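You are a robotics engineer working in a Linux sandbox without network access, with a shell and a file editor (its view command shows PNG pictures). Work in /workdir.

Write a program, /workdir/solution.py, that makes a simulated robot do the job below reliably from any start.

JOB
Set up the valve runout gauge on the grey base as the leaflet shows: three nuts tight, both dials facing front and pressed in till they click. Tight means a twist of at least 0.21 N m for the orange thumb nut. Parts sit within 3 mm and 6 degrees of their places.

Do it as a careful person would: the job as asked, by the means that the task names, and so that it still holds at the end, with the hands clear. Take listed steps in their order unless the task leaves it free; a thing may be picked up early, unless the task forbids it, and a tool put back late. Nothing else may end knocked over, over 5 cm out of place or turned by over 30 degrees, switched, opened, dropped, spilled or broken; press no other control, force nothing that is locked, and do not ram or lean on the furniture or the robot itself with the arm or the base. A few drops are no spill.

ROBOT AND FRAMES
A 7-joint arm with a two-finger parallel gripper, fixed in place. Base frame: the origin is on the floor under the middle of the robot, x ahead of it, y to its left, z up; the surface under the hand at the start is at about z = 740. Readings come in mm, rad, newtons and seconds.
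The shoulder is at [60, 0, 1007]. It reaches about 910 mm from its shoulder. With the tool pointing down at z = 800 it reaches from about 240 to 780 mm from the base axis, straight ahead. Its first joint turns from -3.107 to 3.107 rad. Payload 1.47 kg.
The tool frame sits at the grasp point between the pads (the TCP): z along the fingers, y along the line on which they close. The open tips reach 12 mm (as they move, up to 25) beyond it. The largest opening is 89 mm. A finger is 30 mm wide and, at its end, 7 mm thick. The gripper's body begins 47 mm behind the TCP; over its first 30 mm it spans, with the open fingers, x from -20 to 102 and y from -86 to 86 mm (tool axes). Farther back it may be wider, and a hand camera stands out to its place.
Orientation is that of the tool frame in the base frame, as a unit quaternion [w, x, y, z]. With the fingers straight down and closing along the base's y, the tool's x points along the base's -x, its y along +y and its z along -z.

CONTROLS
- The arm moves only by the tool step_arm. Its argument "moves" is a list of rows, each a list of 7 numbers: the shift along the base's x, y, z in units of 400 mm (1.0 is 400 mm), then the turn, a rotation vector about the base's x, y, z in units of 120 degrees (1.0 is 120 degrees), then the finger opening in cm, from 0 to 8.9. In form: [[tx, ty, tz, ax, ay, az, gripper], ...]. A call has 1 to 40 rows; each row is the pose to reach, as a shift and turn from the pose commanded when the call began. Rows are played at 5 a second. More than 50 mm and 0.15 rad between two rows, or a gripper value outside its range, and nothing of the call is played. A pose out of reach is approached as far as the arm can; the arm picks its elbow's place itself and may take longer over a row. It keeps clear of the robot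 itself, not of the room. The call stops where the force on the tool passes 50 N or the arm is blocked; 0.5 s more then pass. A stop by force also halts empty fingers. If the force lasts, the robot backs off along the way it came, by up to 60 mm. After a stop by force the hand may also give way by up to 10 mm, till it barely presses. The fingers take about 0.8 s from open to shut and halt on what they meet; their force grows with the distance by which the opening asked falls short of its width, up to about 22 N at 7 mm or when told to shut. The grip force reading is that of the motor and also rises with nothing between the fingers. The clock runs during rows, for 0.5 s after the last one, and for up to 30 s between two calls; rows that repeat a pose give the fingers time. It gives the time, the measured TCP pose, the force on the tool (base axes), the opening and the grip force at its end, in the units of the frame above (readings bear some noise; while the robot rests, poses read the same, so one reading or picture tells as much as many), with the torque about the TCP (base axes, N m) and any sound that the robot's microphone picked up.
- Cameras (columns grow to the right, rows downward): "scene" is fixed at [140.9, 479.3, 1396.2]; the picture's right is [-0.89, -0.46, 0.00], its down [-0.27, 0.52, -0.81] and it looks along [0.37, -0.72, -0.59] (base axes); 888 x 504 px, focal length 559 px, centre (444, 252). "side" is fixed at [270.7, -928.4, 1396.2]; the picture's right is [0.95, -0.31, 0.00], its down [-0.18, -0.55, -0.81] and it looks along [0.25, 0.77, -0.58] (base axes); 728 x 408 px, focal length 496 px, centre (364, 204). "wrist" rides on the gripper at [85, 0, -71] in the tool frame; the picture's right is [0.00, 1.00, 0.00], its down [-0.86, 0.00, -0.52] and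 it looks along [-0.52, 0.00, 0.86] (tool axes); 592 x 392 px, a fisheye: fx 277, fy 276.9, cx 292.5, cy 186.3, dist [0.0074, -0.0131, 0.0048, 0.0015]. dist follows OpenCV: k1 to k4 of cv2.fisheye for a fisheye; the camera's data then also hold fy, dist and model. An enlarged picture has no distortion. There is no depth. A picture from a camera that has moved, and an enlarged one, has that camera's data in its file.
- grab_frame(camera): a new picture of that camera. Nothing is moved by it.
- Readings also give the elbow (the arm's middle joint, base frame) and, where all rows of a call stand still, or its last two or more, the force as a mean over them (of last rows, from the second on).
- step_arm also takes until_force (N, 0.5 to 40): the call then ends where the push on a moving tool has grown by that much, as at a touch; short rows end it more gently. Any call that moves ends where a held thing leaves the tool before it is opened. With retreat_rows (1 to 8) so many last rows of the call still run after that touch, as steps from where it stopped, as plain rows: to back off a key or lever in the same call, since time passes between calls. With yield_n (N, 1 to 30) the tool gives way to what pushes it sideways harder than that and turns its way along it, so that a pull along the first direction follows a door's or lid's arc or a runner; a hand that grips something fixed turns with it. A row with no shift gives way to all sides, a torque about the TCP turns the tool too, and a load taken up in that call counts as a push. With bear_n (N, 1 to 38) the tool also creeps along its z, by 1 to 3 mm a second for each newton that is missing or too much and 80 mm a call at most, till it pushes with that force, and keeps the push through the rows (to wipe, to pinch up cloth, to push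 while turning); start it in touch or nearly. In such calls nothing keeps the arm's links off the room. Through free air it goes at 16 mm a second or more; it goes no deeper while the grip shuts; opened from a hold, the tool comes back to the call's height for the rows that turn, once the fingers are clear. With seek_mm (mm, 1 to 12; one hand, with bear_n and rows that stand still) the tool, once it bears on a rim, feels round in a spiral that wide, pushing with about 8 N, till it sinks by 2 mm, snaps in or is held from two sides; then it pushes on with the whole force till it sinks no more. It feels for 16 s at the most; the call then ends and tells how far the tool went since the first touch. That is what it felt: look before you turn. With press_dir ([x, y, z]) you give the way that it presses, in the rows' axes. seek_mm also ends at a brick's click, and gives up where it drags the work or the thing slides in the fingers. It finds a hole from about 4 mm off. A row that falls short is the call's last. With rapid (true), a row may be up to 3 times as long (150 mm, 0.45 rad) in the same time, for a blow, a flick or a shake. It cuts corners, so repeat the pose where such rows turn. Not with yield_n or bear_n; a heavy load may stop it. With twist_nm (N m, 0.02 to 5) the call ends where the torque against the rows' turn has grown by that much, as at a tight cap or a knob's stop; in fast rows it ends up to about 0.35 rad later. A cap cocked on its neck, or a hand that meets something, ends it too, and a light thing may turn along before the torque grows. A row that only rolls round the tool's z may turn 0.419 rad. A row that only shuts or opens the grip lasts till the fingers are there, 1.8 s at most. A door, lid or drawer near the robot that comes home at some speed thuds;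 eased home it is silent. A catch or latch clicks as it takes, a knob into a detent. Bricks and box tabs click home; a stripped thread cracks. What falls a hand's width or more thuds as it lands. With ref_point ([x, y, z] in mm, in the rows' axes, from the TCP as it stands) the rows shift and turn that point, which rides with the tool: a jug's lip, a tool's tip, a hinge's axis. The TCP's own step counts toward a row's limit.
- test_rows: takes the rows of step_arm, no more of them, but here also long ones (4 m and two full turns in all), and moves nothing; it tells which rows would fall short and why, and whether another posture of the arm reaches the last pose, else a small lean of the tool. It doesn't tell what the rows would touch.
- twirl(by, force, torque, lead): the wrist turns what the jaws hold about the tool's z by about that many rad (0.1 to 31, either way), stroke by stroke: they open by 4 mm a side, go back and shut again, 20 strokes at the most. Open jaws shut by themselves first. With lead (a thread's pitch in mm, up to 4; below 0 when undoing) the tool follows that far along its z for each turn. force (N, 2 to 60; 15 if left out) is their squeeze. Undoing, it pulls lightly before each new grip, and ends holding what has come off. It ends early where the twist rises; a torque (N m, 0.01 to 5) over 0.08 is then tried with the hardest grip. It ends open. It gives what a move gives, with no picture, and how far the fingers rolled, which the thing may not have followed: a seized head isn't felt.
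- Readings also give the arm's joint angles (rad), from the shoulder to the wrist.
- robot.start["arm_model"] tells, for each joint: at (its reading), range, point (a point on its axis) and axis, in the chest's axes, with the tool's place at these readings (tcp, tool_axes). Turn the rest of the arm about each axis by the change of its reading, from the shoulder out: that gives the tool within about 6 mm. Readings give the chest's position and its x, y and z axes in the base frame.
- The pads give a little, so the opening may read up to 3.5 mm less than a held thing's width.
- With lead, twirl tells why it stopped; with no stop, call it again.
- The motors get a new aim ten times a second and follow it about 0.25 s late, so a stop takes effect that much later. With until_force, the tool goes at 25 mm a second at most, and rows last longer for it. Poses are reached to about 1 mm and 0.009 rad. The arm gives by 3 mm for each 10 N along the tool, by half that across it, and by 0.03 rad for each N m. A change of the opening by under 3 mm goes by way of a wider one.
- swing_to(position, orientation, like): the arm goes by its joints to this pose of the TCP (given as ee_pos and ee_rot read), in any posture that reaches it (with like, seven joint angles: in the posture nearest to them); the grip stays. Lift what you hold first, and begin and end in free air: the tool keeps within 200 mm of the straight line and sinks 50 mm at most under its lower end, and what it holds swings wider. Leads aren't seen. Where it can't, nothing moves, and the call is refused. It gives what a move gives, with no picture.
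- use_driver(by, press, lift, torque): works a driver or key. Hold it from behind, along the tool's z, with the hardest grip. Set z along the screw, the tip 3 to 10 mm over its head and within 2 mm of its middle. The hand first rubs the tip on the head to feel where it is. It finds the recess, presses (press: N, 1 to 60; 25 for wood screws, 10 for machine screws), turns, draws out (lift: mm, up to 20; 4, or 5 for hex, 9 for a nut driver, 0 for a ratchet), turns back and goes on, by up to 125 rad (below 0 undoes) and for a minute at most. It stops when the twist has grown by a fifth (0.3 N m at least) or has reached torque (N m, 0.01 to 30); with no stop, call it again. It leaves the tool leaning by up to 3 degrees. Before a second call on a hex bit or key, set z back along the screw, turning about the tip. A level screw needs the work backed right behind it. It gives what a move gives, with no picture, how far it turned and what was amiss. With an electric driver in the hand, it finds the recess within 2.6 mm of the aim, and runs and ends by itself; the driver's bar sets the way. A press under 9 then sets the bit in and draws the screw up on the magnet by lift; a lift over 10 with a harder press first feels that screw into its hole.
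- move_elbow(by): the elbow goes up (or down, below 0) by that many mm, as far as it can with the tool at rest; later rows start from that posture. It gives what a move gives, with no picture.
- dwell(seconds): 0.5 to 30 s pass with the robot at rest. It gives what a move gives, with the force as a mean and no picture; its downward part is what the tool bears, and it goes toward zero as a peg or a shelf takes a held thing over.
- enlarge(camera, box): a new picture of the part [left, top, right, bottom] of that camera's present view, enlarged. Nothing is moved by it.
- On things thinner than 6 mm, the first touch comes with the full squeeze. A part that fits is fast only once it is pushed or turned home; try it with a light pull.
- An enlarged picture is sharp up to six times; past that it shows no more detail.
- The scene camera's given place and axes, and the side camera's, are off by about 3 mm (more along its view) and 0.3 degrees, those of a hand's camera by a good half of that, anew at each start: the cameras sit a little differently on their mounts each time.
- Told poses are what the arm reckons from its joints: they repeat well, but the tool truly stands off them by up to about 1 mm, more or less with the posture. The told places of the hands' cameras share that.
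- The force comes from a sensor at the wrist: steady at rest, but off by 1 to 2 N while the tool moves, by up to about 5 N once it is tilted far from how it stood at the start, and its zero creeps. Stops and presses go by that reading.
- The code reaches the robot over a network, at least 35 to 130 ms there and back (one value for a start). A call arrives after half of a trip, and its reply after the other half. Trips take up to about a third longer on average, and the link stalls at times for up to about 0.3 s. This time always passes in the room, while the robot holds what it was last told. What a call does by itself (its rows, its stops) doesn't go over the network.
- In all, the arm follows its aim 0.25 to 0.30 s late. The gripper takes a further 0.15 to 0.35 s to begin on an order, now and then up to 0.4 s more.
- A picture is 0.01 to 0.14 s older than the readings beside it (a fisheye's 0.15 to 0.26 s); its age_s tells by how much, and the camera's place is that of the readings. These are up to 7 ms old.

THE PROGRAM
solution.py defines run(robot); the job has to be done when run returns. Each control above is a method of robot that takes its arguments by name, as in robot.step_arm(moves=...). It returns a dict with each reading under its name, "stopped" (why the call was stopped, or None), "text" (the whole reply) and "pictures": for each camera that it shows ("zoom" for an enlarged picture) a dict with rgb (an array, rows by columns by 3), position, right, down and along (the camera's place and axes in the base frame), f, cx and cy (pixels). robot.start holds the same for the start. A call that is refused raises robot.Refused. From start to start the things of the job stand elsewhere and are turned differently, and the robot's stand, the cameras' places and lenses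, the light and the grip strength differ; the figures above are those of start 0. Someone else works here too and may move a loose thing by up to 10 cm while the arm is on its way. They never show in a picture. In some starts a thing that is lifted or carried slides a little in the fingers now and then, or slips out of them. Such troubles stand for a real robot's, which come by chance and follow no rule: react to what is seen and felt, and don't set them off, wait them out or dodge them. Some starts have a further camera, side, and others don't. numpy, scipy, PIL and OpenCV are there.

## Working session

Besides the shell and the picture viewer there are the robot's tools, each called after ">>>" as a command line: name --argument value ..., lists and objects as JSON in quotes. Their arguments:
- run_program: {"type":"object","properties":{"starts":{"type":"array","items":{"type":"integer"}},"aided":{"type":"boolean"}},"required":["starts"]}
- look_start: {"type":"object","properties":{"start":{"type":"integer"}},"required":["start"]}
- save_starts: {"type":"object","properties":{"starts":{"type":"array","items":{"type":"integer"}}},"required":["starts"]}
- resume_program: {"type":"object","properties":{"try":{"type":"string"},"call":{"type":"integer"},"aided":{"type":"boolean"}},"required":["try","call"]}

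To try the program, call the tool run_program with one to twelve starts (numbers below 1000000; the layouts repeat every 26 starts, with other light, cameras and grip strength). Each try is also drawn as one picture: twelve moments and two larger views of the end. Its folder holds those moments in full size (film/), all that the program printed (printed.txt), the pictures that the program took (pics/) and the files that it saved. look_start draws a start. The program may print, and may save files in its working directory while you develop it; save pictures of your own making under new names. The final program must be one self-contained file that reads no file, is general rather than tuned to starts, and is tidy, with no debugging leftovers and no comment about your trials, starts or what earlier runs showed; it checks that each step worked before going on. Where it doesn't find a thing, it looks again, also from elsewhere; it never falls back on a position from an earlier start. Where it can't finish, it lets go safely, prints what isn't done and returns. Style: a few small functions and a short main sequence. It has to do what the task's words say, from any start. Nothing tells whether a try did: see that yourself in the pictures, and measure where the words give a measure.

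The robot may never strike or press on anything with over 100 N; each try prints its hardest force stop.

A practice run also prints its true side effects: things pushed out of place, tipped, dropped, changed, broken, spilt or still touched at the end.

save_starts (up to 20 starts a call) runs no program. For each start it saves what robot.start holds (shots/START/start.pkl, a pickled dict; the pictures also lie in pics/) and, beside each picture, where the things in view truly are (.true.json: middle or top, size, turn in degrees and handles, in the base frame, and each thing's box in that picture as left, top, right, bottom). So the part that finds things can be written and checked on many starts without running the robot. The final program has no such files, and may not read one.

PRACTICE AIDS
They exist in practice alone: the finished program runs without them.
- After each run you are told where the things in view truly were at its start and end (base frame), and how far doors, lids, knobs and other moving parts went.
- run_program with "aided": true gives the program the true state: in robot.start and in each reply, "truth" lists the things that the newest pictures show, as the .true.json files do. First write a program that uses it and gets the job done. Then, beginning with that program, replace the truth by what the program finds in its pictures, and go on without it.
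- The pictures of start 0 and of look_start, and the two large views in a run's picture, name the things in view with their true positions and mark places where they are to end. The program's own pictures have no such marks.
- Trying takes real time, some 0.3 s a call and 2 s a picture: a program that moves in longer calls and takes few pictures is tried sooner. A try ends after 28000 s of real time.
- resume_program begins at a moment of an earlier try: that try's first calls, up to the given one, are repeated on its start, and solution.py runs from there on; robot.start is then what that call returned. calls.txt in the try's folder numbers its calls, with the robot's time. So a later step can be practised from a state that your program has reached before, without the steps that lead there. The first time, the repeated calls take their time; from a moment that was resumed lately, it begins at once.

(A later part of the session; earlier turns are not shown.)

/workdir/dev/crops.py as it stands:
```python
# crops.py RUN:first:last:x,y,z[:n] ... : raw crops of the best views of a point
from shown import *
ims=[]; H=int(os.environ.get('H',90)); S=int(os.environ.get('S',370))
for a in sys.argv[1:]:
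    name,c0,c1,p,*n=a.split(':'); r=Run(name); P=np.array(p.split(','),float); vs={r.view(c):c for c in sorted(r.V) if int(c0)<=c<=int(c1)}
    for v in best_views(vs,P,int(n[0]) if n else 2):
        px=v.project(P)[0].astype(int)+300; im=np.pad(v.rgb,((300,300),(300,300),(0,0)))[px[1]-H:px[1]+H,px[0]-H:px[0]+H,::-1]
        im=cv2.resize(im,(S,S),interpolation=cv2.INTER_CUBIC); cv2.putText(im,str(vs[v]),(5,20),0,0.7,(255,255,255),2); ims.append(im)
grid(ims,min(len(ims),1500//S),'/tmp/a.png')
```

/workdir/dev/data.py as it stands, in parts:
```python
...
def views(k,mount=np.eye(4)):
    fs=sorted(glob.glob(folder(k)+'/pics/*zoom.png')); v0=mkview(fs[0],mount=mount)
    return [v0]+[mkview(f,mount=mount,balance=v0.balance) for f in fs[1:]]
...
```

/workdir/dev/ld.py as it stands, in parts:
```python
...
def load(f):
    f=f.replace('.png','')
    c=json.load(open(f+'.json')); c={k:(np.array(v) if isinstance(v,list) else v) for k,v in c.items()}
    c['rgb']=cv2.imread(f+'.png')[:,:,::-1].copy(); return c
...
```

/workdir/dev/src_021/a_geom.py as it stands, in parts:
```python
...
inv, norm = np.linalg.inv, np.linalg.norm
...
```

```bash
cd /workdir/dev; grep -n "inspect\|=== state\|held" ../runs/021_start60/log.txt | awk -F: '{print $2}' | awk '$1>=255 && $1<=290' | cut -c1-120;  grep -n "inspect\|=== state\|held" ../runs/021_start61/log.txt | awk -F: '{print $2}' | grep -A4 brass | cut -c1-120; grep -n "inspect\|=== state\|held" ../runs/018_start12/log.txt | awk -F: '{print $2}' | awk '$1>=255 && $1<=275' | cut -c1-120
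```

```text
256 held 0.98 [0.12 0.16 -0.25 | -0.00 -1.00 0.01]
258 held 0.99 [0.09 0.11 -0.20 | -0.00 0.33 0.03]
263 inspect 0.99 [-1.33 0.35 -1.94 | -0.33 -0.10 -0.26]
263 === state 14 brass real 1081 MB 290
269 held 0.98 [-0.49 -0.10 -0.20 | -0.01 0.00 0.01]
272 held 0.95 [0.41 0.18 0.00 | 0.07 0.00 -0.04]
277 inspect 0.94 [0.49 0.29 -0.99 | -0.76 0.33 -0.05]
277 === state 15 arm real 1122 MB 290
283 held 0.99 [-0.37 -0.41 0.70 | -0.04 -0.11 0.03]
286 held 0.98 [0.44 -0.13 0.61 | -0.00 -0.07 0.05]
144 === state 7 brass real 816 MB 247
150 held 1.00 [-1.02 0.34 1.07 | 0.14 -0.12 -0.00]
153 held 0.96 [0.14 0.03 0.81 | 0.03 0.42 -0.00]
158 inspect 0.99 [-0.22 -0.06 -0.94 | -0.12 -0.59 -0.08]
158 === state 8 arm real 857 MB 247
259 held 1.00 [0.07 -0.08 -0.36 | 0.03 0.15 -0.03]
262 held 0.98 [-0.37 -1.01 0.08 | -0.09 0.12 0.09]
267 inspect 0.98 [0.45 -0.80 0.49 | 0.44 0.86 0.22]
267 === state 12 brass real 1379 MB 278
274 held 0.99 [-0.54 -0.12 0.83 | -0.04 0.50 0.00]
```

```bash
cd /workdir/dev; H=70 S=370 python3 crops.py 021_start60:272:277:726,-30,808:2 021_start61:158:158:726,-30,808:1 021_start61:150:153:726,-30,900:1 018_start12:262:267:726,52,822:2; cp /tmp/a.png /tmp/b.png; python3 - <<'E'
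import pickle,glob
for r,cs in (('021_start61',(150,153,158)),('021_start60',(269,272,277)),('018_start12',(262,267))):
  V=pickle.load(open(f'/workdir/runs/{r}/views.pkl','rb'))
  for c in cs:
    print(r,c,[(k,T[:3,3].round(),T[2,2].round(2)) for _,k,T in V[c]['draw']])
E
```

```text
021_start61 150 [('brass', array([511., -14., 787.]), np.float64(1.0))]
021_start61 153 [('brass', array([727., -80., 845.]), np.float64(1.0)), ('base', array([677., -27., 756.]), np.float64(1.0))]
021_start61 158 [('brass', array([725., -81., 755.]), np.float64(1.0))]
021_start60 269 [('brass', array([438., 214., 795.]), np.float64(0.0))]
021_start60 272 [('brass', array([726., -30., 845.]), np.float64(1.0)), ('base', array([679.,  25., 756.]), np.float64(1.0))]
021_start60 277 [('brass', array([728., -29., 755.]), np.float64(1.0))]
018_start12 262 [('black', array([725.,  50., 861.]), np.float64(1.0)), ('base', array([677.,  24., 755.]), np.float64(1.0))]
018_start12 267 [('black', array([725.,  50., 756.]), np.float64(1.0))]
```

```bash
cd /workdir/dev; H=70 S=370 python3 crops.py 021_start60:272:272:726,-30,897:1 021_start60:277:277:726,-30,808:1 021_start61:153:153:727,-80,897:1 021_start61:158:158:726,-81,808:1  018_start12:262:262:726,52,927:1 018_start12:267:267:726,52,822:1 021_start61:130:144:726,0,822:2
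```

```text
(no output)
```

View /tmp/a.png

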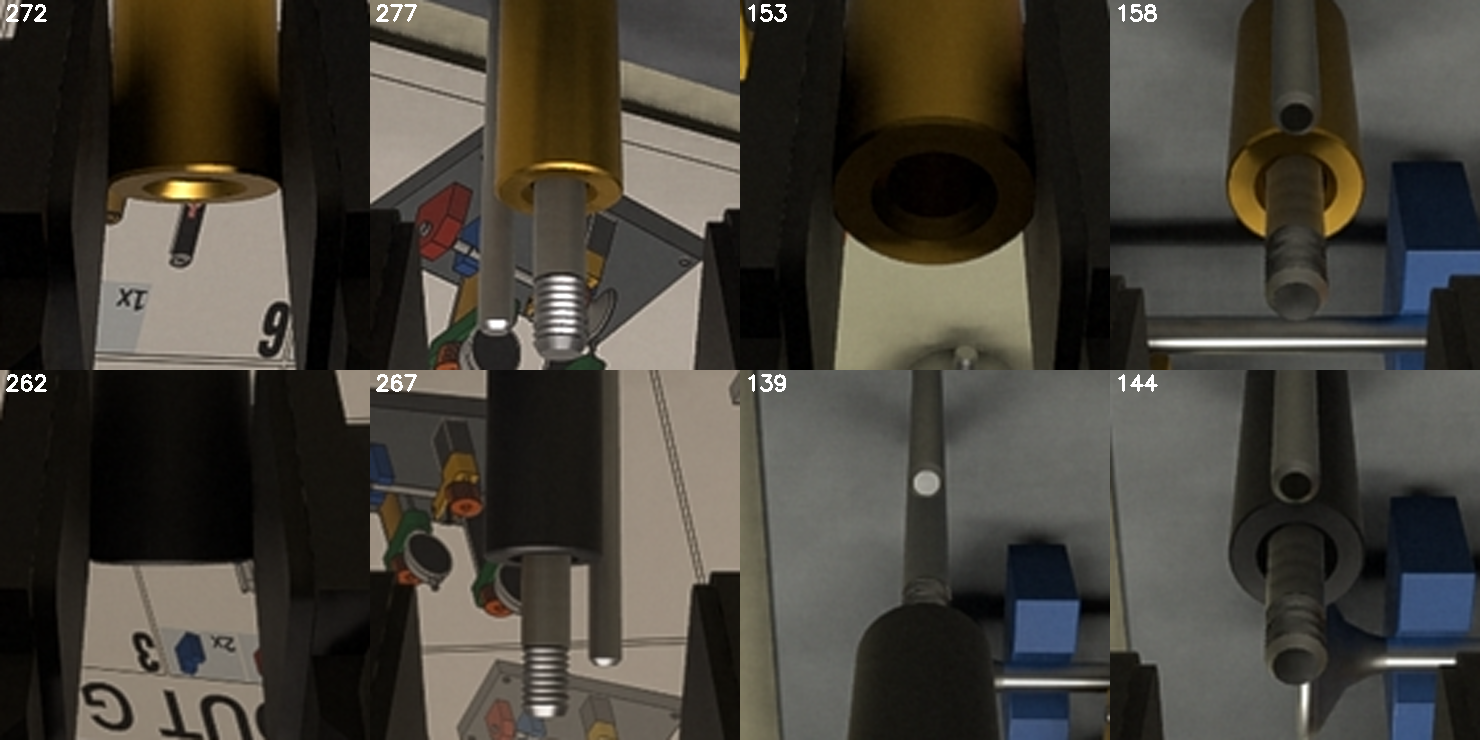

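```bash
cd /workdir/dev; python3 - <<'E'
import pickle,glob,numpy as np
for f in sorted(glob.glob('/workdir/runs/02*/views.pkl')):
    V=pickle.load(open(f,'rb')); last={}
    for c in sorted(V):
        for t in V[c].get('truth') or []:
            n=t['name']
            if n in ('valve rest','dial holder','leaflet') or 'gauge' in n or 'black pivot' in n:
                p=np.array(t['centre'])
                if n in last and np.linalg.norm(p-last[n][1])>3: print(f.split('/')[-2],n,last[n][0],'->',c,last[n][1],p)
                last[n]=(c,p)
E
```

```text
020_start37 black pivot thumb nut 208 -> 228 [588. 482. 747.] [592. 493. 747.]
021_start60 black pivot thumb nut 62 -> 62 [588. 382. 747.] [588. 440. 747.]
021_start60 black pivot thumb nut 62 -> 66 [588. 440. 747.] [588. 382. 747.]
021_start60 black pivot thumb nut 66 -> 66 [588. 382. 747.] [588. 440. 747.]
021_start60 black pivot thumb nut 66 -> 79 [588. 440. 747.] [588. 382. 747.]
021_start64 dial holder 301 -> 305 [ 499. -224.  763.] [ 498. -221.  763.]
022_start78 leaflet 310 -> 323 [ 887. -145.  873.] [ 891. -147.  873.]
022_start79 valve rest 551 -> 569 [654. 125. 753.] [625. 140. 753.]
022_start80 valve rest 283 -> 301 [632. 154. 753.] [639. 186. 753.]
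022_start89 valve rest 482 -> 513 [688. 276. 753.] [691. 295. 753.]
022_start89 valve rest 549 -> 575 [691. 295. 753.] [667. 295. 753.]
```

```bash
cd /workdir; python3 dev/brief.py 022_start79 022_start89 022_start78 022_start87 | sed 's/[0-9]* low -\?[0-9.]*;\? \?//g' | cut -c1-330; awk '$1>=549 && $1<=556' runs/022_start79/log.txt | cut -c1-220;  awk '$1>=283 && $1<=288' runs/022_start80/log.txt | cut -c1-220
```

```text
## 022_start79

13 #0 stop t28: 43 confirm stop 0.97 [-0.4 2.2 -0.4|0 -0 -0]
56 #1 vee t142: |2 vee
92 #3 valve t214: 110 pushed [0.30 -3.00 0.10 | -0.00 0.00 -0.00] [-0.3  1.3 -0.3]; 111 pushed [0.20 -0.10 -0.70 | 0.08 -0.08 0.00] [-0.1  1.8 -0.5] |4 roller
134 #5 nut t298: 139 gap 0.00/28; 141 MISHAP the grip failed |6 nut
193 #7 black t572: 
209 #8 brass t608: |9 arm
243 #10 arm t678: 252 MISHAP DROPPED ON PURPOSE
252 #11 arm t698: 277 cand arm 0.15 <[ 556.5 -587.6  751. ] [-69.3  69.2 -69.2]>; 301 drag arm <[ 649.5 -117.8  861.9] [-81.  140.4  14.3]> <[ 614.5 -157.8  861.9] [-81.  140.4  14.3]>
306 #12 arm t818: 331 drag arm <[ 649.8 -130.3  867.1] [-42.6 159.   20.5]> <[ 624.8 -160.3  867.1] [-42.6 159.   20.5]>
338 #13 arm t890: 363 cand arm 0.69 <[ 661.3 -129.   816.8] [-29.6 -79.   21.3]>; 403 inspect 0.16 [0.0 -0.0 -0.4|0 -0 0]; 403 MISHAP it isn't where it was put
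403 #14 arm t1018: 446 inspect 0.55 [-0.2 0.1 1.0|1 -1 0]; 446 MISHAP it isn't where it was put
446 #15 arm t1107: |16 nut |17 nut
544 #18 dial t1624: 553 heard: thud; 553 MISHAP DROPPED ON PURPOSE
553 #19 dial t1656: 583 gap 38.70/42 |20 dial
612 #21 dial t1805: 620 gap 40.50/42; 622 held 0.94 [-0.8 -0.8 0.2|-0 -4 1] |22 dial
650 end real 3200 t1888
## 022_start89
 |0 stop |1 vee
73 #2 vee t174: 82 MISHAP DROPPED ON PURPOSE
82 #3 vee t192: 116 MISHAP DROPPED ON PURPOSE |4 vee |5 vee
173 #6 valve t422: 191 pushed [0.60 -3.90 0.50 | -0.16 -0.00 0.00] [ 0.1  1.1 -0.5]; 192 pushed [-0.70 -0.90 0.20 | 0.16 0.00 -0.00] [ 0.6  1.7 -0.6]
199 #7 roller t472: 210 held 0.99 [-2.5 -1.4 1.2|-0 -2 -0]; |8 roller |9 nut
259 #10 black t750: 
276 #11 brass t788: 
294 #12 arm t827: |13 arm |14 nut |15 nut
371 #16 nut t1140: 377 gap 0.00 q [ 0.1  0.3  0.6  2.3 -0.3  0.6 -1.8] stopped in row 9: the held thing left the tool; 377 MISHAP it slipped out of the fingers |17 nut
431 #18 dial t1445: 434 confirm dial 0.82 [0.0 -0.2 -0.1|0 0 -4]
448 #19 dial t1488: 454 gap 40.90/42; 458 heard: thud stopped in row 25: the held thing left the tool; 458 gap 0.00 q [-1.2  0.8  1.5  2.2 -0.4  0.8 -1.3] heard: thud stopped in row 25: the held thing left the tool; 458 MISHAP it slipped out of the fingers |20 dial
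488 #21 dial t1579: 497 heard: thud; 497 MISHAP DROPPED ON PURPOSE
497 #22 dial t1596: 522 drag dial <[769.3 257.3 780. ] [ 41.5 155.1   7.3]> <[629.3 257.3 780. ] [ 41.5 155.1   7.3]>
527 #23 dial t1676: 552 drag dial <[765.9 256.1 780. ] [116.4 116.4  20.5]> <[645.9 421.1 780. ] [116.4 116.4  20.5]> |24 dial
602 end real 3088 t1879
## 022_start78
 |0 stop
58 #1 vee t137: 70 held 0.96 [-0.2 -0.2 3.0|-0 -2 -0]
75 #2 vee t172: 
92 #3 valve t201: 110 pushed [0.40 -3.70 0.20 | -0.08 -0.08 0.08] [ 0.1  1.1 -0.7]; 111 pushed [0.10 -1.10 0.60 | 0.00 -0.00 -0.00] [ 0.   1.3 -0.5] |4 roller
134 #5 nut t279: 139 gap 0.00/28; 141 MISHAP the grip failed
141 #6 nut t298: 
182 #7 nut t403: 191 heard: thud; 191 MISHAP DROPPED ON PURPOSE |8 nut
243 #9 black t665: 252 heard: thud; 252 MISHAP DROPPED ON PURPOSE
252 #10 black t686: 277 drag black <[ 780.1 -117.7  782.4] [113.5 113.5  -7.3]> <[755.1  77.3 782.4] [113.5 113.5  -7.3]>
282 #11 black t779: 310 confirm black 0.82 [-0.9 -0.1 -0.1|0 0 -0]; 311 gap 30.00/20; 313 MISHAP the grip failed
313 #12 black t847: 353 inspect 0.99 [0.2 0.6 -2.2|0 -0 -0] |13 black
369 #14 brass t986: 378 heard: thud; 378 MISHAP DROPPED ON PURPOSE
378 #15 brass t1004: 415 gap 0.00 q [-0.5  0.2  0.4  2.3  0.3  0.7 -1.9] stopped in row 3: the held thing left the tool; 415 MISHAP it slipped out of the fingers |16 brass
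458 #17 arm t1220: 468 MISHAP DROPPED ON PURPOSE
468 #18 arm t1240: 510 inspect 0.97 [-0.0 0.2 1.4|-1 -4 -0]
510 #19 arm t1351: 526 inspect 0.20 [-0.3 0.2 0.2|-0 0 -0]; 526 MISHAP it isn't where it was put |20 arm |21 nut |22 nut
612 #23 nut t1698: |24 nut |25 dial
673 #26 dial t1967: 678 gap 38.60/42
689 #27 dial t2000: 694 gap 38.60/42; 698 heard: thud stopped in row 9: the held thing left the tool; 698 gap 0.00 q [ 0.1  0.  -0.5  2.4 -0.7  0.3  2.1] heard: thud stopped in row 9: the held thing left the tool; 698 MISHAP it slipped out of the fingers
698 #28 dial t2016: 728 gap 38.60/42; 734 owner 0.92 [-1.3 -0.7 0.6|-0 0 0]
739 #29 dial t2121: 755 heard: pop
758 #30 dial t2164: 766 heard: pop; 778 inspect 0.93 [-0.1 0.9 2.1|-1 -0 0]
779 end real 3582 t2199
## 022_start87

13 #0 stop t27: 55 sought [-0.10 -1.34 -1.58 | 0.17 0.10 -0.14] [-0.5 -0.8  0.2]
59 #1 vee t138: 
76 #2 vee t173: 
93 #3 valve t205: 112 pushed [0.30 -4.00 -0.10 | 0.08 0.08 0.16] [-0.8  1.2 -0.2]; 113 pushed [0.20 -0.80 0.30 | 0.00 0.00 0.00] [-0.4  1.6 -1. ] |4 roller |5 nut |6 black
179 #7 brass t520: 
196 #8 arm t552: 208 held 0.98 [2.5 -0.2 0.4|-0 0 0]
213 #9 arm t588: |10 nut
257 #11 nut t834: 265 heard: thud; 265 MISHAP it slipped out of the fingers
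265 #12 nut t850: 266 gap 0.00 q [-0.3  1.  -0.4  0.7  0.3  1.5  2.1] stopped in row 1: the held thing left the tool
321 #13 dial t1133: 330 heard: thud stopped in row 10: the held thing left the tool; 330 gap 0.00 q [-0.8  0.1  0.6  2.4  0.2  0.2 -0.4] heard: thud stopped in row 10: the held thing left the tool; 330 MISHAP it slipped out of the fingers
330 #14 dial t1157: 
375 #15 dial t1263: 375 drag dial <[ 551.5 -342.   803.4] [-81.  140.4  14.3]> <[ 566.5 -342.   803.4] [-81.  140.4  14.3]>
382 #16 dial t1284: 409 drag dial <[ 551.6 -341.2  803.4] [-162.1    0.   -14.3]> <[ 566.6 -341.2  803.4] [-162.1    0.   -14.3]>
416 #17 dial t1351: 442 drag dial <[ 551.7 -341.1  803.4] [-138.6   80.    -0. ]> <[ 566.7 -341.1  803.4] [-138.6   80.    -0. ]>
449 #18 dial t1422: 474 drag dial <[ 548.3 -341.2  803. ] [-145.6   84.    25.7]> <[ 563.3 -341.2  803. ] [-145.6   84.    25.7]>
479 #19 dial t1482: 504 drag dial <[ 548.1 -341.2  803. ] [  88.6 -153.5  -31.3]> <[ 563.1 -341.2  803. ] [  88.6 -153.5  -31.3]>
509 #20 dial t1553: 536 drag dial <[ 551.6 -341.5  803.5] [  0.  168.1  25.7]> <[ 566.6 -341.5  803.5] [  0.  168.1  25.7]>
542 #21 dial t1620: 567 drag dial <[ 551.4 -341.6  803.5] [-121.9 -121.9  -29.4]> <[ 566.4 -341.6  803.5] [-121.9 -121.9  -29.4]>
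572 #22 dial t1679: 598 drag dial <[ 548.2 -341.2  803.1] [-159.    42.6   20.5]> <[ 563.2 -341.2  803.1] [-159.    42.6   20.5]>
603 #23 dial t1746: 630 drag dial <[ 551.4 -341.5  803.5] [-121.9 -121.9  -29.4]> <[ 566.4 -341.5  803.5] [-121.9 -121.9  -29.4]>
635 #24 dial t1808: 660 drag dial <[ 551.1 -342.8  803.5] [-121.9 -121.9  -29.4]> <[ 566.1 -342.8  803.5] [-121.9 -121.9  -29.4]>
665 #25 dial t1878: 690 drag dial <[ 551.4 -343.   803.5] [-162.1    0.   -14.3]> <[ 566.4 -343.   803.5] [-162.1    0.   -14.3]>
695 #26 dial t1946: 722 drag dial <[ 551.8 -343.7  803.5] [-159.   -42.6  -20.5]> <[ 566.8 -343.7  803.5] [-159.   -42.6  -20.5]>
727 #27 dial t2010: 752 drag dial <[ 551.9 -343.8  803.5] [-138.6   80.    -0. ]> <[ 566.9 -343.8  803.5] [-138.6   80.    -0. ]>
757 #28 dial t2073: 783 drag dial <[ 551.8 -343.7  803.5] [-159.   -42.6  -20.5]> <[ 566.8 -343.7  803.5] [-159.   -42.6  -20.5]>
788 #29 dial t2135: 814 drag dial <[ 550.1 -349.5  803.1] [-145.6  -84.   -25.7]> <[ 565.1 -344.5  803.1] [-145.6  -84.   -25.7]>
819 #30 dial t2204: 846 drag dial <[ 552.6 -342.1  804. ] [173.9 -46.6  -0. ]> <[ 572.6 -342.1  804. ] [173.9 -46.6  -0. ]> |31 dial
894 end real 3395 t2355
549    . step_arm 3  t 1643.80 [553.3, -68.9, 768.5] F [-1.1, -1.1, -0.3] T [0.1, -0.11, -0.02] gap 41.60 q [-0.6  0.6  0.1  2.1  1.3  1.  -2.6] 
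549 gripped 41.60 42 [-1.1 -1.1 -0.3] [0.42 0.61 0.10 | 0.11 0.48 -0.33]
550    . step_arm 13 {'until_force': 15} t 1647.10 [553.7, -69.0, 816.3] F [-0.7, -1.1, -1.1] T [0.11, -0.08, 0.01] gap 41.60 q [-0.6  0.5  0.1  2.1  1.2  1.1 -2.5] 
551 look
551 held 0.97 [0.29 -0.35 0.27 | -0.25 0.05 -1.47]
552    . step_arm 3  t 1648.60 [552.8, -69.0, 930.0] F [-0.8, -0.8, -1.1] T [0.1, -0.09, 0.0] gap 41.60 q [-0.6  0.2  0.1  2.2  1.2  1.2 -2.3] 
553    . step_arm 34  t 1656.00 [658.6, -134.2, 930.0] F [-1.0, -1.3, -0.5] T [0.17, -0.16, 0.05] gap 55.70 q [-0.3  0.3 -0.1  1.9  1.   0.8  2.3] heard: thud
553 MISHAP DROPPED ON PURPOSE
553 === state 19 dial real 2819 MB 404
554    . step_arm 2  t 1657.10 [658.1, -134.4, 1004.9] F [-1.1, -1.1, -0.8] T [0.16, -0.19, 0.02] gap 55.70 q [-0.3  0.3 -0.2  1.8  0.9  0.9  2.4] 
555    . step_arm 16  t 1660.90 [479.0, -394.1, 1006.2] F [-1.6, -0.4, 0.0] T [0.08, -0.18, 0.1] gap 88.40 q [-0.2  0.3 -0.4  1.6 -0.4  1.2  1.7] 
556    . step_arm 4 {'until_force': 12} t 1662.40 [479.3, -393.9, 1006.1] F [-1.3, -0.8, 0.1] T [0.14, -0.14, 0.07] gap 88.40 q [-0.2  0.3 -0.4  1.6 -0.4  1.2  1.7] 
283 look
283 held 0.99 [-0.14 0.72 0.05 | 0.10 0.03 -0.05]
284    . step_arm 3  t 1047.60 [556.4, 54.7, 914.9] F [-0.1, 0.5, -1.3] T [-0.1, -0.02, -0.02] gap 22.10 q [-0.1  0.2  0.2  2.  -0.   1.  -1.1] 
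285    . step_arm 7  t 1049.80 [659.8, 20.2, 914.8] F [-0.4, 0.6, -0.6] T [-0.11, -0.07, 0.0] gap 36.50 q [-0.   0.5  0.1  1.5 -0.   1.1 -0.3] heard: thud
285 MISHAP DROPPED ON PURPOSE
285 === state 11 arm real 1704 MB 370
286    . step_arm 3  t 1051.20 [658.7, 20.5, 1005.1] F [-0.2, 0.5, -0.8] T [-0.1, -0.04, -0.02] gap 36.50 q [-0.   0.4  0.1  1.4 -0.   1.4 -0.3] 
287    . step_arm 20  t 1055.80 [482.8, -320.6, 1006.4] F [0.6, 0.4, 0.2] T [-0.06, 0.07, -0.04] gap 88.80 q [ 0.   0.2 -0.5  1.8 -0.5  1.2  1.8] 
288    . step_arm 4 {'until_force': 12} t 1057.30 [483.0, -320.4, 1006.2] F [0.7, 0.1, 0.2] T [-0.01, 0.08, -0.07] gap 88.80 q [ 0.   0.2 -0.5  1.8 -0.5  1.3  1.8] 
```

```bash
cd /workdir; awk '$1>=733 && $1<=779' runs/022_start78/log.txt | grep -v ' look$' | cut -c1-250; cd dev;  H=110 S=370 python3 crops.py 022_start87:383:409:551,-341,790:4; cp /tmp/a.png /tmp/b.png; S=500 python3 shown.py 022_start79 403 446 022_start78 526
```

```text
733    . step_arm 4 {'until_force': 12} t 2111.40 [499.8, -363.2, 861.1] F [-0.5, 0.6, 0.1] T [0.09, -0.01, 0.05] gap 38.60 q [-0.9  0.4  0.5  2.1 -1.7  1.1 -0.7] 
734 held 0.87 [0.99 0.07 -0.86 | -0.80 1.25 -0.04]
734 owner 0.92 [-1.34 -0.66 0.62 | -0.04 0.00 0.27]
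735    . step_arm 3  t 2112.90 [498.6, -364.6, 855.0] F [-0.7, 0.6, 0.2] T [0.12, -0.03, 0.08] gap 38.60 q [-0.8  0.4  0.5  2.1 -1.7  1.1 -0.7] 
736    . step_arm 18 {'until_force': 7} t 2117.20 [499.2, -365.1, 814.1] F [-0.7, 1.0, 1.2] T [0.07, 0.0, 0.07] gap 38.60 q [-0.8  0.6  0.4  2.1 -1.8  1.1 -0.6] stopped in row 18: FORCE
736 lowered [0.72 -0.32 0.51 | -0.03 0.17 -0.25] [0.  0.4 1. ]
737    . step_arm 3  t 2118.80 [499.2, -365.1, 814.1] F [-0.5, 0.6, 0.8] T [0.08, -0.01, 0.06] gap 51.90 q [-0.8  0.6  0.4  2.1 -1.8  1.1 -0.6] 
738    . step_arm 7  t 2120.80 [498.3, -312.4, 842.0] F [-0.5, 0.8, 0.5] T [0.03, -0.01, 0.05] gap 51.90 q [-0.8  0.4  0.5  2.2 -1.6  1.2 -0.6] 
739 inspect 0.93 [0.83 0.38 0.41 | -0.14 0.74 0.14]
739 === state 29 dial real 3466 MB 407
739 plan dial 5.10 steps 1 tested 2 w 17 27.00 polar [  0.   0. 138.] [   0.   -0. -103.] grip [ 0.  0. 14.]
740    . step_arm 2  t 2122.10 [498.7, -312.4, 886.0] F [-0.8, 0.8, 1.1] T [0.1, -0.03, 0.09] gap 51.90 q [-0.8  0.3  0.5  2.2 -1.6  1.1 -0.7] 
741    . step_arm 36  t 2129.90 [497.8, -389.5, 885.0] F [-0.4, 0.4, 0.8] T [-0.06, -0.03, -0.02] gap 26.90 q [-1.   0.5  0.3  1.7 -0.1  1.   2.5] 
742    . step_arm 4 {'until_force': 12} t 2131.30 [498.2, -389.8, 884.7] F [-0.2, 0.4, 0.7] T [-0.05, 0.0, -0.01] gap 26.90 q [-1.   0.5  0.3  1.7 -0.1  1.   2.5] 
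743 confirm dial 0.91 [-0.21 0.55 0.78 | 2.31 -1.74 -0.54]
744    . step_arm 13 {'until_force': 6} t 2135.00 [497.3, -389.8, 825.7] F [-0.4, 0.2, 0.8] T [-0.03, -0.03, -0.01] gap 26.90 q [-1.   0.6  0.3  1.7 -0.1  0.9  2.5] 
745    . step_arm 3  t 2136.70 [497.3, -390.2, 826.2] F [-0.5, -0.6, 1.5] T [-0.13, -0.05, -0.02] gap 17.90 q [-1.   0.6  0.3  1.7 -0.1  0.9  2.5] 
745 gripped 17.90 17 [-0.5 -0.6  1.5] [-0.32 -0.31 0.27 | -0.13 0.01 -0.27]
746    . step_arm 13 {'until_force': 15} t 2139.90 [497.7, -389.6, 874.1] F [-0.5, 0.6, 0.0] T [-0.08, -0.04, -0.02] gap 17.90 q [-1.   0.5  0.3  1.7 -0.1  1.   2.5] 
747 held 0.90 [0.01 0.49 0.20 | 0.12 1.40 0.02]
748    . step_arm 3  t 2141.50 [497.3, -390.0, 973.0] F [-0.7, 0.5, -0.3] T [-0.06, -0.07, -0.01] gap 17.90 q [-1.   0.4  0.3  1.5 -0.1  1.3  2.5] 
749    . step_arm 36  t 2149.30 [678.8, -147.1, 949.3] F [-0.2, 0.5, 0.3] T [-0.05, -0.01, -0.02] gap 17.90 q [-0.8  0.8  1.1  1.2 -0.7  1.4 -1.4] 
750    . step_arm 4 {'until_force': 12} t 2151.50 [677.4, -146.4, 922.8] F [-0.2, 0.7, 0.0] T [-0.08, 0.0, -0.01] gap 17.90 q [-0.9  0.9  1.   1.3 -0.8  1.4 -1.4] 
751 held 0.91 [1.31 -0.73 -0.34 | 0.10 0.14 0.01]
751 owner 0.97 [0.01 -0.95 0.13 | -0.00 0.00 0.19]
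752    . step_arm 3  t 2153.00 [678.9, -148.9, 916.6] F [-0.5, 0.2, -0.3] T [-0.01, -0.05, 0.0] gap 17.90 q [-0.9  0.9  1.   1.3 -0.8  1.4 -1.4] 
753    . step_arm 18 {'until_force': 7} t 2157.20 [678.6, -147.8, 876.9] F [-0.6, 3.5, -0.2] T [-0.2, -0.01, -0.04] gap 17.90 q [-0.9  0.9  1.   1.4 -0.8  1.3 -1.4] heard: snap stopped in row 18: FORCE
753 lowered [-0.06 1.41 1.58 | 0.00 -0.19 -0.31] [-0.1  3.3  0.1]
754    . step_arm 4 {'until_force': 7} t 2158.70 [678.6, -147.8, 876.9] F [-0.5, 1.8, 1.4] T [-0.07, -0.05, -0.02] gap 17.90 q [-0.9  0.9  1.   1.4 -0.8  1.3 -1.4] stopped in row 4: FORCE
754 lowered [0.01 -0.50 1.58 | -0.08 -0.11 -0.15] [0.  1.6 1.7]
755    . step_arm 3  t 2159.90 [678.4, -148.3, 876.8] F [0.6, 1.9, 2.7] T [-0.03, -0.05, 0.0] gap 17.90 q [-0.9  0.9  1.   1.4 -0.8  1.3 -1.4] heard: pop
756    . step_arm 3  t 2161.50 [678.1, -148.9, 875.1] F [-0.2, 0.5, 0.4] T [-0.06, -0.01, -0.01] gap 27.30 q [-0.9  0.9  1.   1.4 -0.8  1.3 -1.4] heard: snap
757    . step_arm 8  t 2163.70 [678.1, -147.5, 935.0] F [-0.3, 0.3, 0.5] T [-0.04, -0.02, -0.01] gap 27.30 q [-0.8  0.9  1.   1.3 -0.8  1.4 -1.4] 
758 inspect 0.92 [-0.07 0.19 0.56 | 0.18 -0.35 0.37]
758 === state 30 dial real 3532 MB 407
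758 plan dial 5.10 steps 1 tested 2 w 17 27.00 polar [   0.   -0. -104.] [   0.   -0. -103.] grip [ 0.  0. 14.]
759    . step_arm 5  t 2165.50 [565.2, -120.1, 1000.1] F [-0.9, 0.3, 0.5] T [-0.03, -0.07, 0.0] gap 27.30 q [-1.4  0.5  1.4  1.8 -0.5  1.3 -1.4] 
760    . swing_to 0 {'position': [565.2, -120.1, 1000.1], 'orientation': [0.013, 0.706, 0.708, -0.011], 'like': [-0.23425347417038286, 0.3, 0, 1.6, 0, 1.2, -1.7915571027823793]} t 2167.70 [565.2, -120.5, 1000.3] F [-0.7, 0.4, 0.3] T [-0.05, -0.08, -0
761    . step_arm 6  t 2169.50 [678.3, -148.5, 936.1] F [-0.6, 0.5, 0.8] T [-0.07, -0.06, -0.01] gap 27.30 q [-0.3  0.6  0.1  1.3 -0.1  1.2 -1.8] 
762    . step_arm 4 {'until_force': 12} t 2171.00 [678.0, -148.2, 935.6] F [-0.5, 0.5, 0.6] T [-0.07, -0.06, -0.01] gap 27.30 q [-0.3  0.6  0.1  1.3 -0.1  1.2 -1.8] 
763 confirm dial 0.90 [0.07 -0.01 0.06 | 0.05 -0.08 -0.07]
764    . step_arm 12 {'until_force': 6} t 2174.60 [677.9, -149.0, 875.5] F [-0.4, 0.5, 0.6] T [-0.06, -0.04, -0.01] gap 27.30 q [-0.3  0.6  0.1  1.4 -0.1  1.1 -1.8] 
765    . step_arm 3  t 2176.40 [678.5, -147.8, 875.6] F [-1.0, 0.9, 0.7] T [-0.06, -0.03, -0.02] gap 17.90 q [-0.3  0.6  0.1  1.4 -0.1  1.1 -1.8] 
765 gripped 17.90 17 [-1.   0.9  0.7] [0.14 0.65 -0.15 | -0.24 -0.05 0.06]
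766    . step_arm 13 {'until_force': 15} t 2179.60 [678.1, -148.8, 923.4] F [-0.2, 0.4, -0.2] T [-0.04, -0.01, -0.01] gap 17.90 q [-0.3  0.6  0.1  1.3 -0.1  1.2 -1.8] heard: pop
767 held 0.95 [1.23 -0.22 -0.47 | 0.09 0.58 0.02]
768    . step_arm 1  t 2181.20 [678.1, -148.4, 947.1] F [-0.5, 0.7, -0.2] T [-0.09, -0.05, -0.02] gap 17.90 q [-0.3  0.6  0.1  1.3 -0.1  1.3 -1.8] 
769    . step_arm 2  t 2183.00 [678.8, -148.2, 949.5] F [-0.3, 0.3, -0.1] T [-0.03, -0.03, -0.01] gap 17.90 q [-0.3  0.6  0.1  1.3 -0.1  1.3 -1.8] 
770    . step_arm 4 {'until_force': 12} t 2185.30 [679.1, -147.7, 922.9] F [-0.4, 0.6, 0.0] T [-0.09, -0.03, -0.01] gap 17.90 q [-0.3  0.6  0.1  1.3 -0.1  1.2 -1.8] 
771 held 0.93 [0.05 0.08 -0.44 | -0.04 -0.35 0.02]
771 owner 0.97 [0.09 -1.00 0.11 | -0.00 0.00 0.26]
772    . step_arm 3  t 2186.60 [678.2, -149.5, 914.5] F [-0.3, 0.5, -0.1] T [-0.07, -0.02, -0.01] gap 17.90 q [-0.3  0.6  0.1  1.3 -0.1  1.2 -1.8] 
773    . step_arm 18 {'until_force': 7} t 2190.90 [678.6, -148.1, 875.6] F [-1.9, 3.6, -0.2] T [-0.08, -0.1, -0.04] gap 17.90 q [-0.3  0.7  0.1  1.4 -0.1  1.1 -1.8] heard: snap stopped in row 18: FORCE
773 lowered [-0.10 1.17 1.53 | 0.31 -0.03 0.16] [-1.6  3.1 -0.1]
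774    . step_arm 4 {'until_force': 7} t 2192.50 [678.5, -148.0, 875.6] F [-0.9, 1.9, 0.7] T [-0.04, -0.03, -0.01] gap 17.90 q [-0.3  0.7  0.1  1.4 -0.1  1.1 -1.8] stopped in row 4: FORCE
774 lowered [0.14 -0.37 1.53 | 0.15 -0.19 0.16] [-0.6  1.4  0.8]
775    . step_arm 3  t 2193.70 [678.6, -148.0, 875.6] F [-2.8, 3.3, 2.4] T [-0.04, -0.01, -0.04] gap 17.90 q [-0.3  0.7  0.1  1.4 -0.1  1.1 -1.8] 
776    . step_arm 3  t 2195.70 [678.5, -148.0, 875.6] F [-0.3, 0.6, 0.6] T [-0.08, -0.02, -0.02] gap 27.30 q [-0.3  0.7  0.1  1.4 -0.1  1.1 -1.8] 
777    . step_arm 8  t 2197.90 [678.3, -148.6, 933.8] F [-0.4, 0.6, 0.7] T [-0.09, -0.02, -0.02] gap 27.30 q [-0.3  0.6  0.1  1.3 -0.1  1.2 -1.8] 
778 inspect 0.93 [-0.09 0.91 2.08 | -0.56 -0.47 0.07]
779    . step_arm 3  t 2199.40 [678.5, -148.9, 1034.3] F [-0.4, 0.8, 0.9] T [-0.11, -0.04, -0.01] gap 27.30 q [-0.3  0.6  0.1  1.  -0.1  1.5 -1.8] 
779 end real 3582
```

View /tmp/b.png

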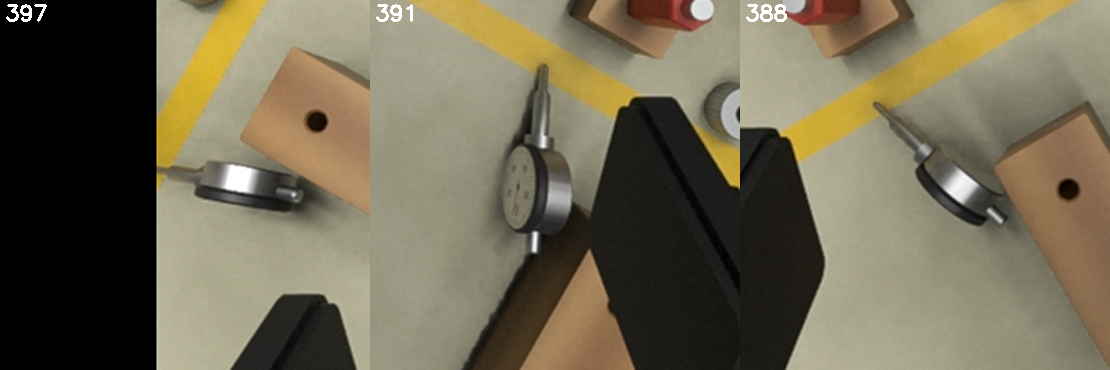

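View /tmp/a.png

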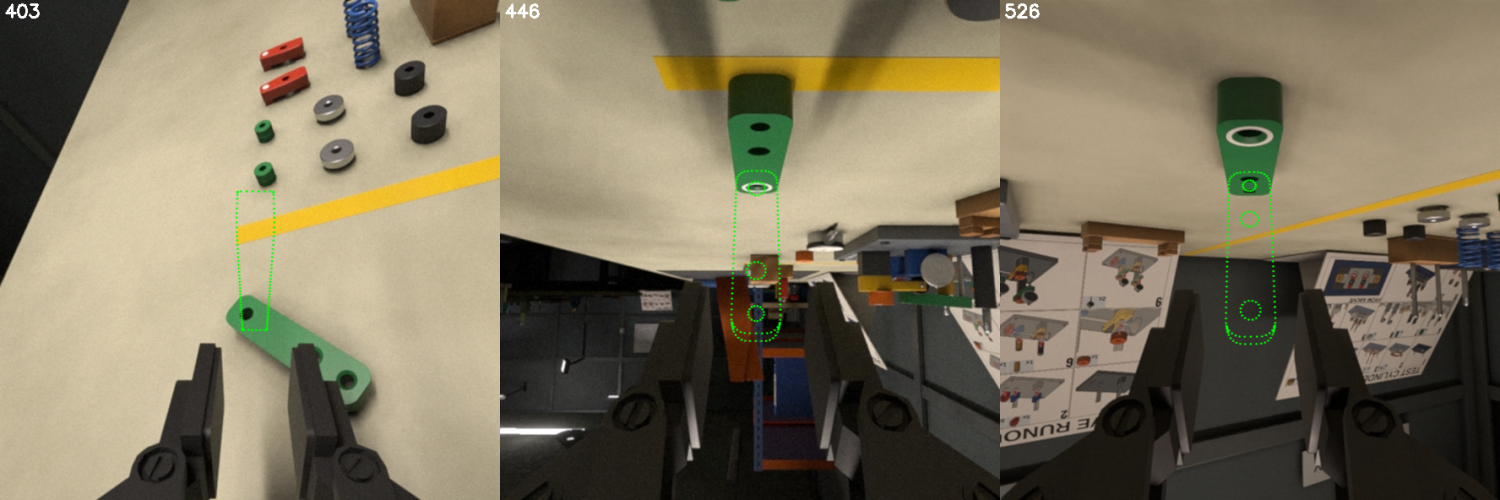

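```bash
cd /workdir; cp -r src dev/src_022; cd dev; cat sub.py; cat t_survey2.py t_stuck.py t_plan.py
```

```text
def sub(f,a,b):
    f='/workdir/src/'+f; s=open(f).read(); assert s.count(a)==1,(f,a,s.count(a)); open(f,'w').write(s.replace(a,b))
def between(f,a,b,new):
    f='/workdir/src/'+f; s=open(f).read(); i=s.index(a); j=s.index(b,i) if b else len(s); open(f,'w').write(s[:i]+new+s[j:])
# t_survey2.py run:first:last:state kinds... : candidates in the survey views of a run
from shown import *
LIB['log']=lambda *a: None
def setup(spec):
    name,a,b,st=spec.split(':'); r=Run(name); S=pickle.load(open(r.f+'/states.pkl','rb'))[int(st)]
    things=[Thing(k,T) for k,T,_ in S['things']]
    for t,s in zip(things,S['things']): t.seated=s[2]
    scene=Scene(things[0]); scene.things=things
    return r,scene,[r.view(c) for c in sorted(r.V) if int(a)<=c<=int(b)]
if __name__=='__main__':
  ims=[]
  for spec in sys.argv[2:]:
    r,scene,vs=setup(spec); kind=sys.argv[1]; t0=time.time()
    scene.things=[t for t in scene.things if t.kind!=kind or t.seated]
    LIB['COUNTS'][kind]=len(scene.of_kind(kind))+3
    for s,t in candidates(kind,scene,vs,[],(USUAL,ANY_SIDE,ANYHOW)):
        print(spec,'%.2f'%s,t.centre.round(),t.pose[2,:3].round(2))
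        v=best_views(vs,t.centre,1)[0]; im=overlay(v,[(t.shape,t.pose)],crop=(370,370),scale=1.6); cv2.putText(im,'%.2f'%s,(5,20),0,0.7,(255,255,255),2); ims.append(im)
    print(round(time.time()-t0))
  grid(ims,min(len(ims),4),'/tmp/a.png')
# t_stuck.py run:state ... : what the planner does with the scene that a run saw last
from shown import *
import time
for a in sys.argv[1:]:
    name,idx=a.split(':'); f=glob.glob(f'/workdir/runs/{name}*')[0]; S=pickle.load(open(f+'/states.pkl','rb')); st=S[sorted(S)[int(idx)]]
    things=[Thing(k,T) for k,T,_ in st['things']]
    for t,s in zip(things,st['things']): t.seated=s[2]
    scene=Scene(things[0]); scene.things,scene.clutter=things,st['clutter']
    for n in range(4):
        kind,seat=scene.open_seats()[0]; parts=[t for t in scene.of_kind(kind) if not t.seated]
        print(a,'call',st['call'],kind,[((t.centre-scene.base.pose[:3,3]).round(),t.pose[2,:3].round(1),t.pose[:2,2].round(1)) for t in parts]); t0=time.time()
        if not parts: break
        step=next_step(parts,seat,scene)
        if step: break
        try: path=plan_drag(parts[0],scene); tool=path[0]; move=(path[-1]-tool)[:3,3]; print('   drag',(tool[:3,3]-scene.base.pose[:3,3]).round(),np.degrees(to_polar(tool)[3:]).round(),move.round(),len(path),'%.0fs'%(time.time()-t0)); parts[0].pose=shift(move)@parts[0].pose
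        except Mishap as m: print('   ',m,'%.0fs'%(time.time()-t0)); break
# plans every seat of the first scene of some runs (nothing is moved)
from shown import *
LIB['log']=lambda *a: None
for name in sys.argv[1:]:
    S=pickle.load(open(glob.glob(f'/workdir/runs/{name}*')[0]+'/states.pkl','rb'))[1]
    things=[Thing(k,T) for k,T,_ in S['things']]
    for t,s in zip(things,S['things']): t.seated=s[2]
    scene=Scene(things[0]); scene.things,scene.clutter=things,S['clutter']; out=[]; t0=time.time()
    while seats:=scene.open_seats():
        kind,seat=seats[0]; parts=[t for t in scene.of_kind(kind) if not t.seated]
        step=next_step(parts,seat,scene); out.append('%s %s'%(kind,'%.0f'%step.cost if step else 'NONE'))
        t=step.thing if step and step.thing.kind==kind else parts[0]; t.pose,t.seated=seat.pose,True
    print(name,', '.join(out),round(time.time()-t0),flush=True)
```

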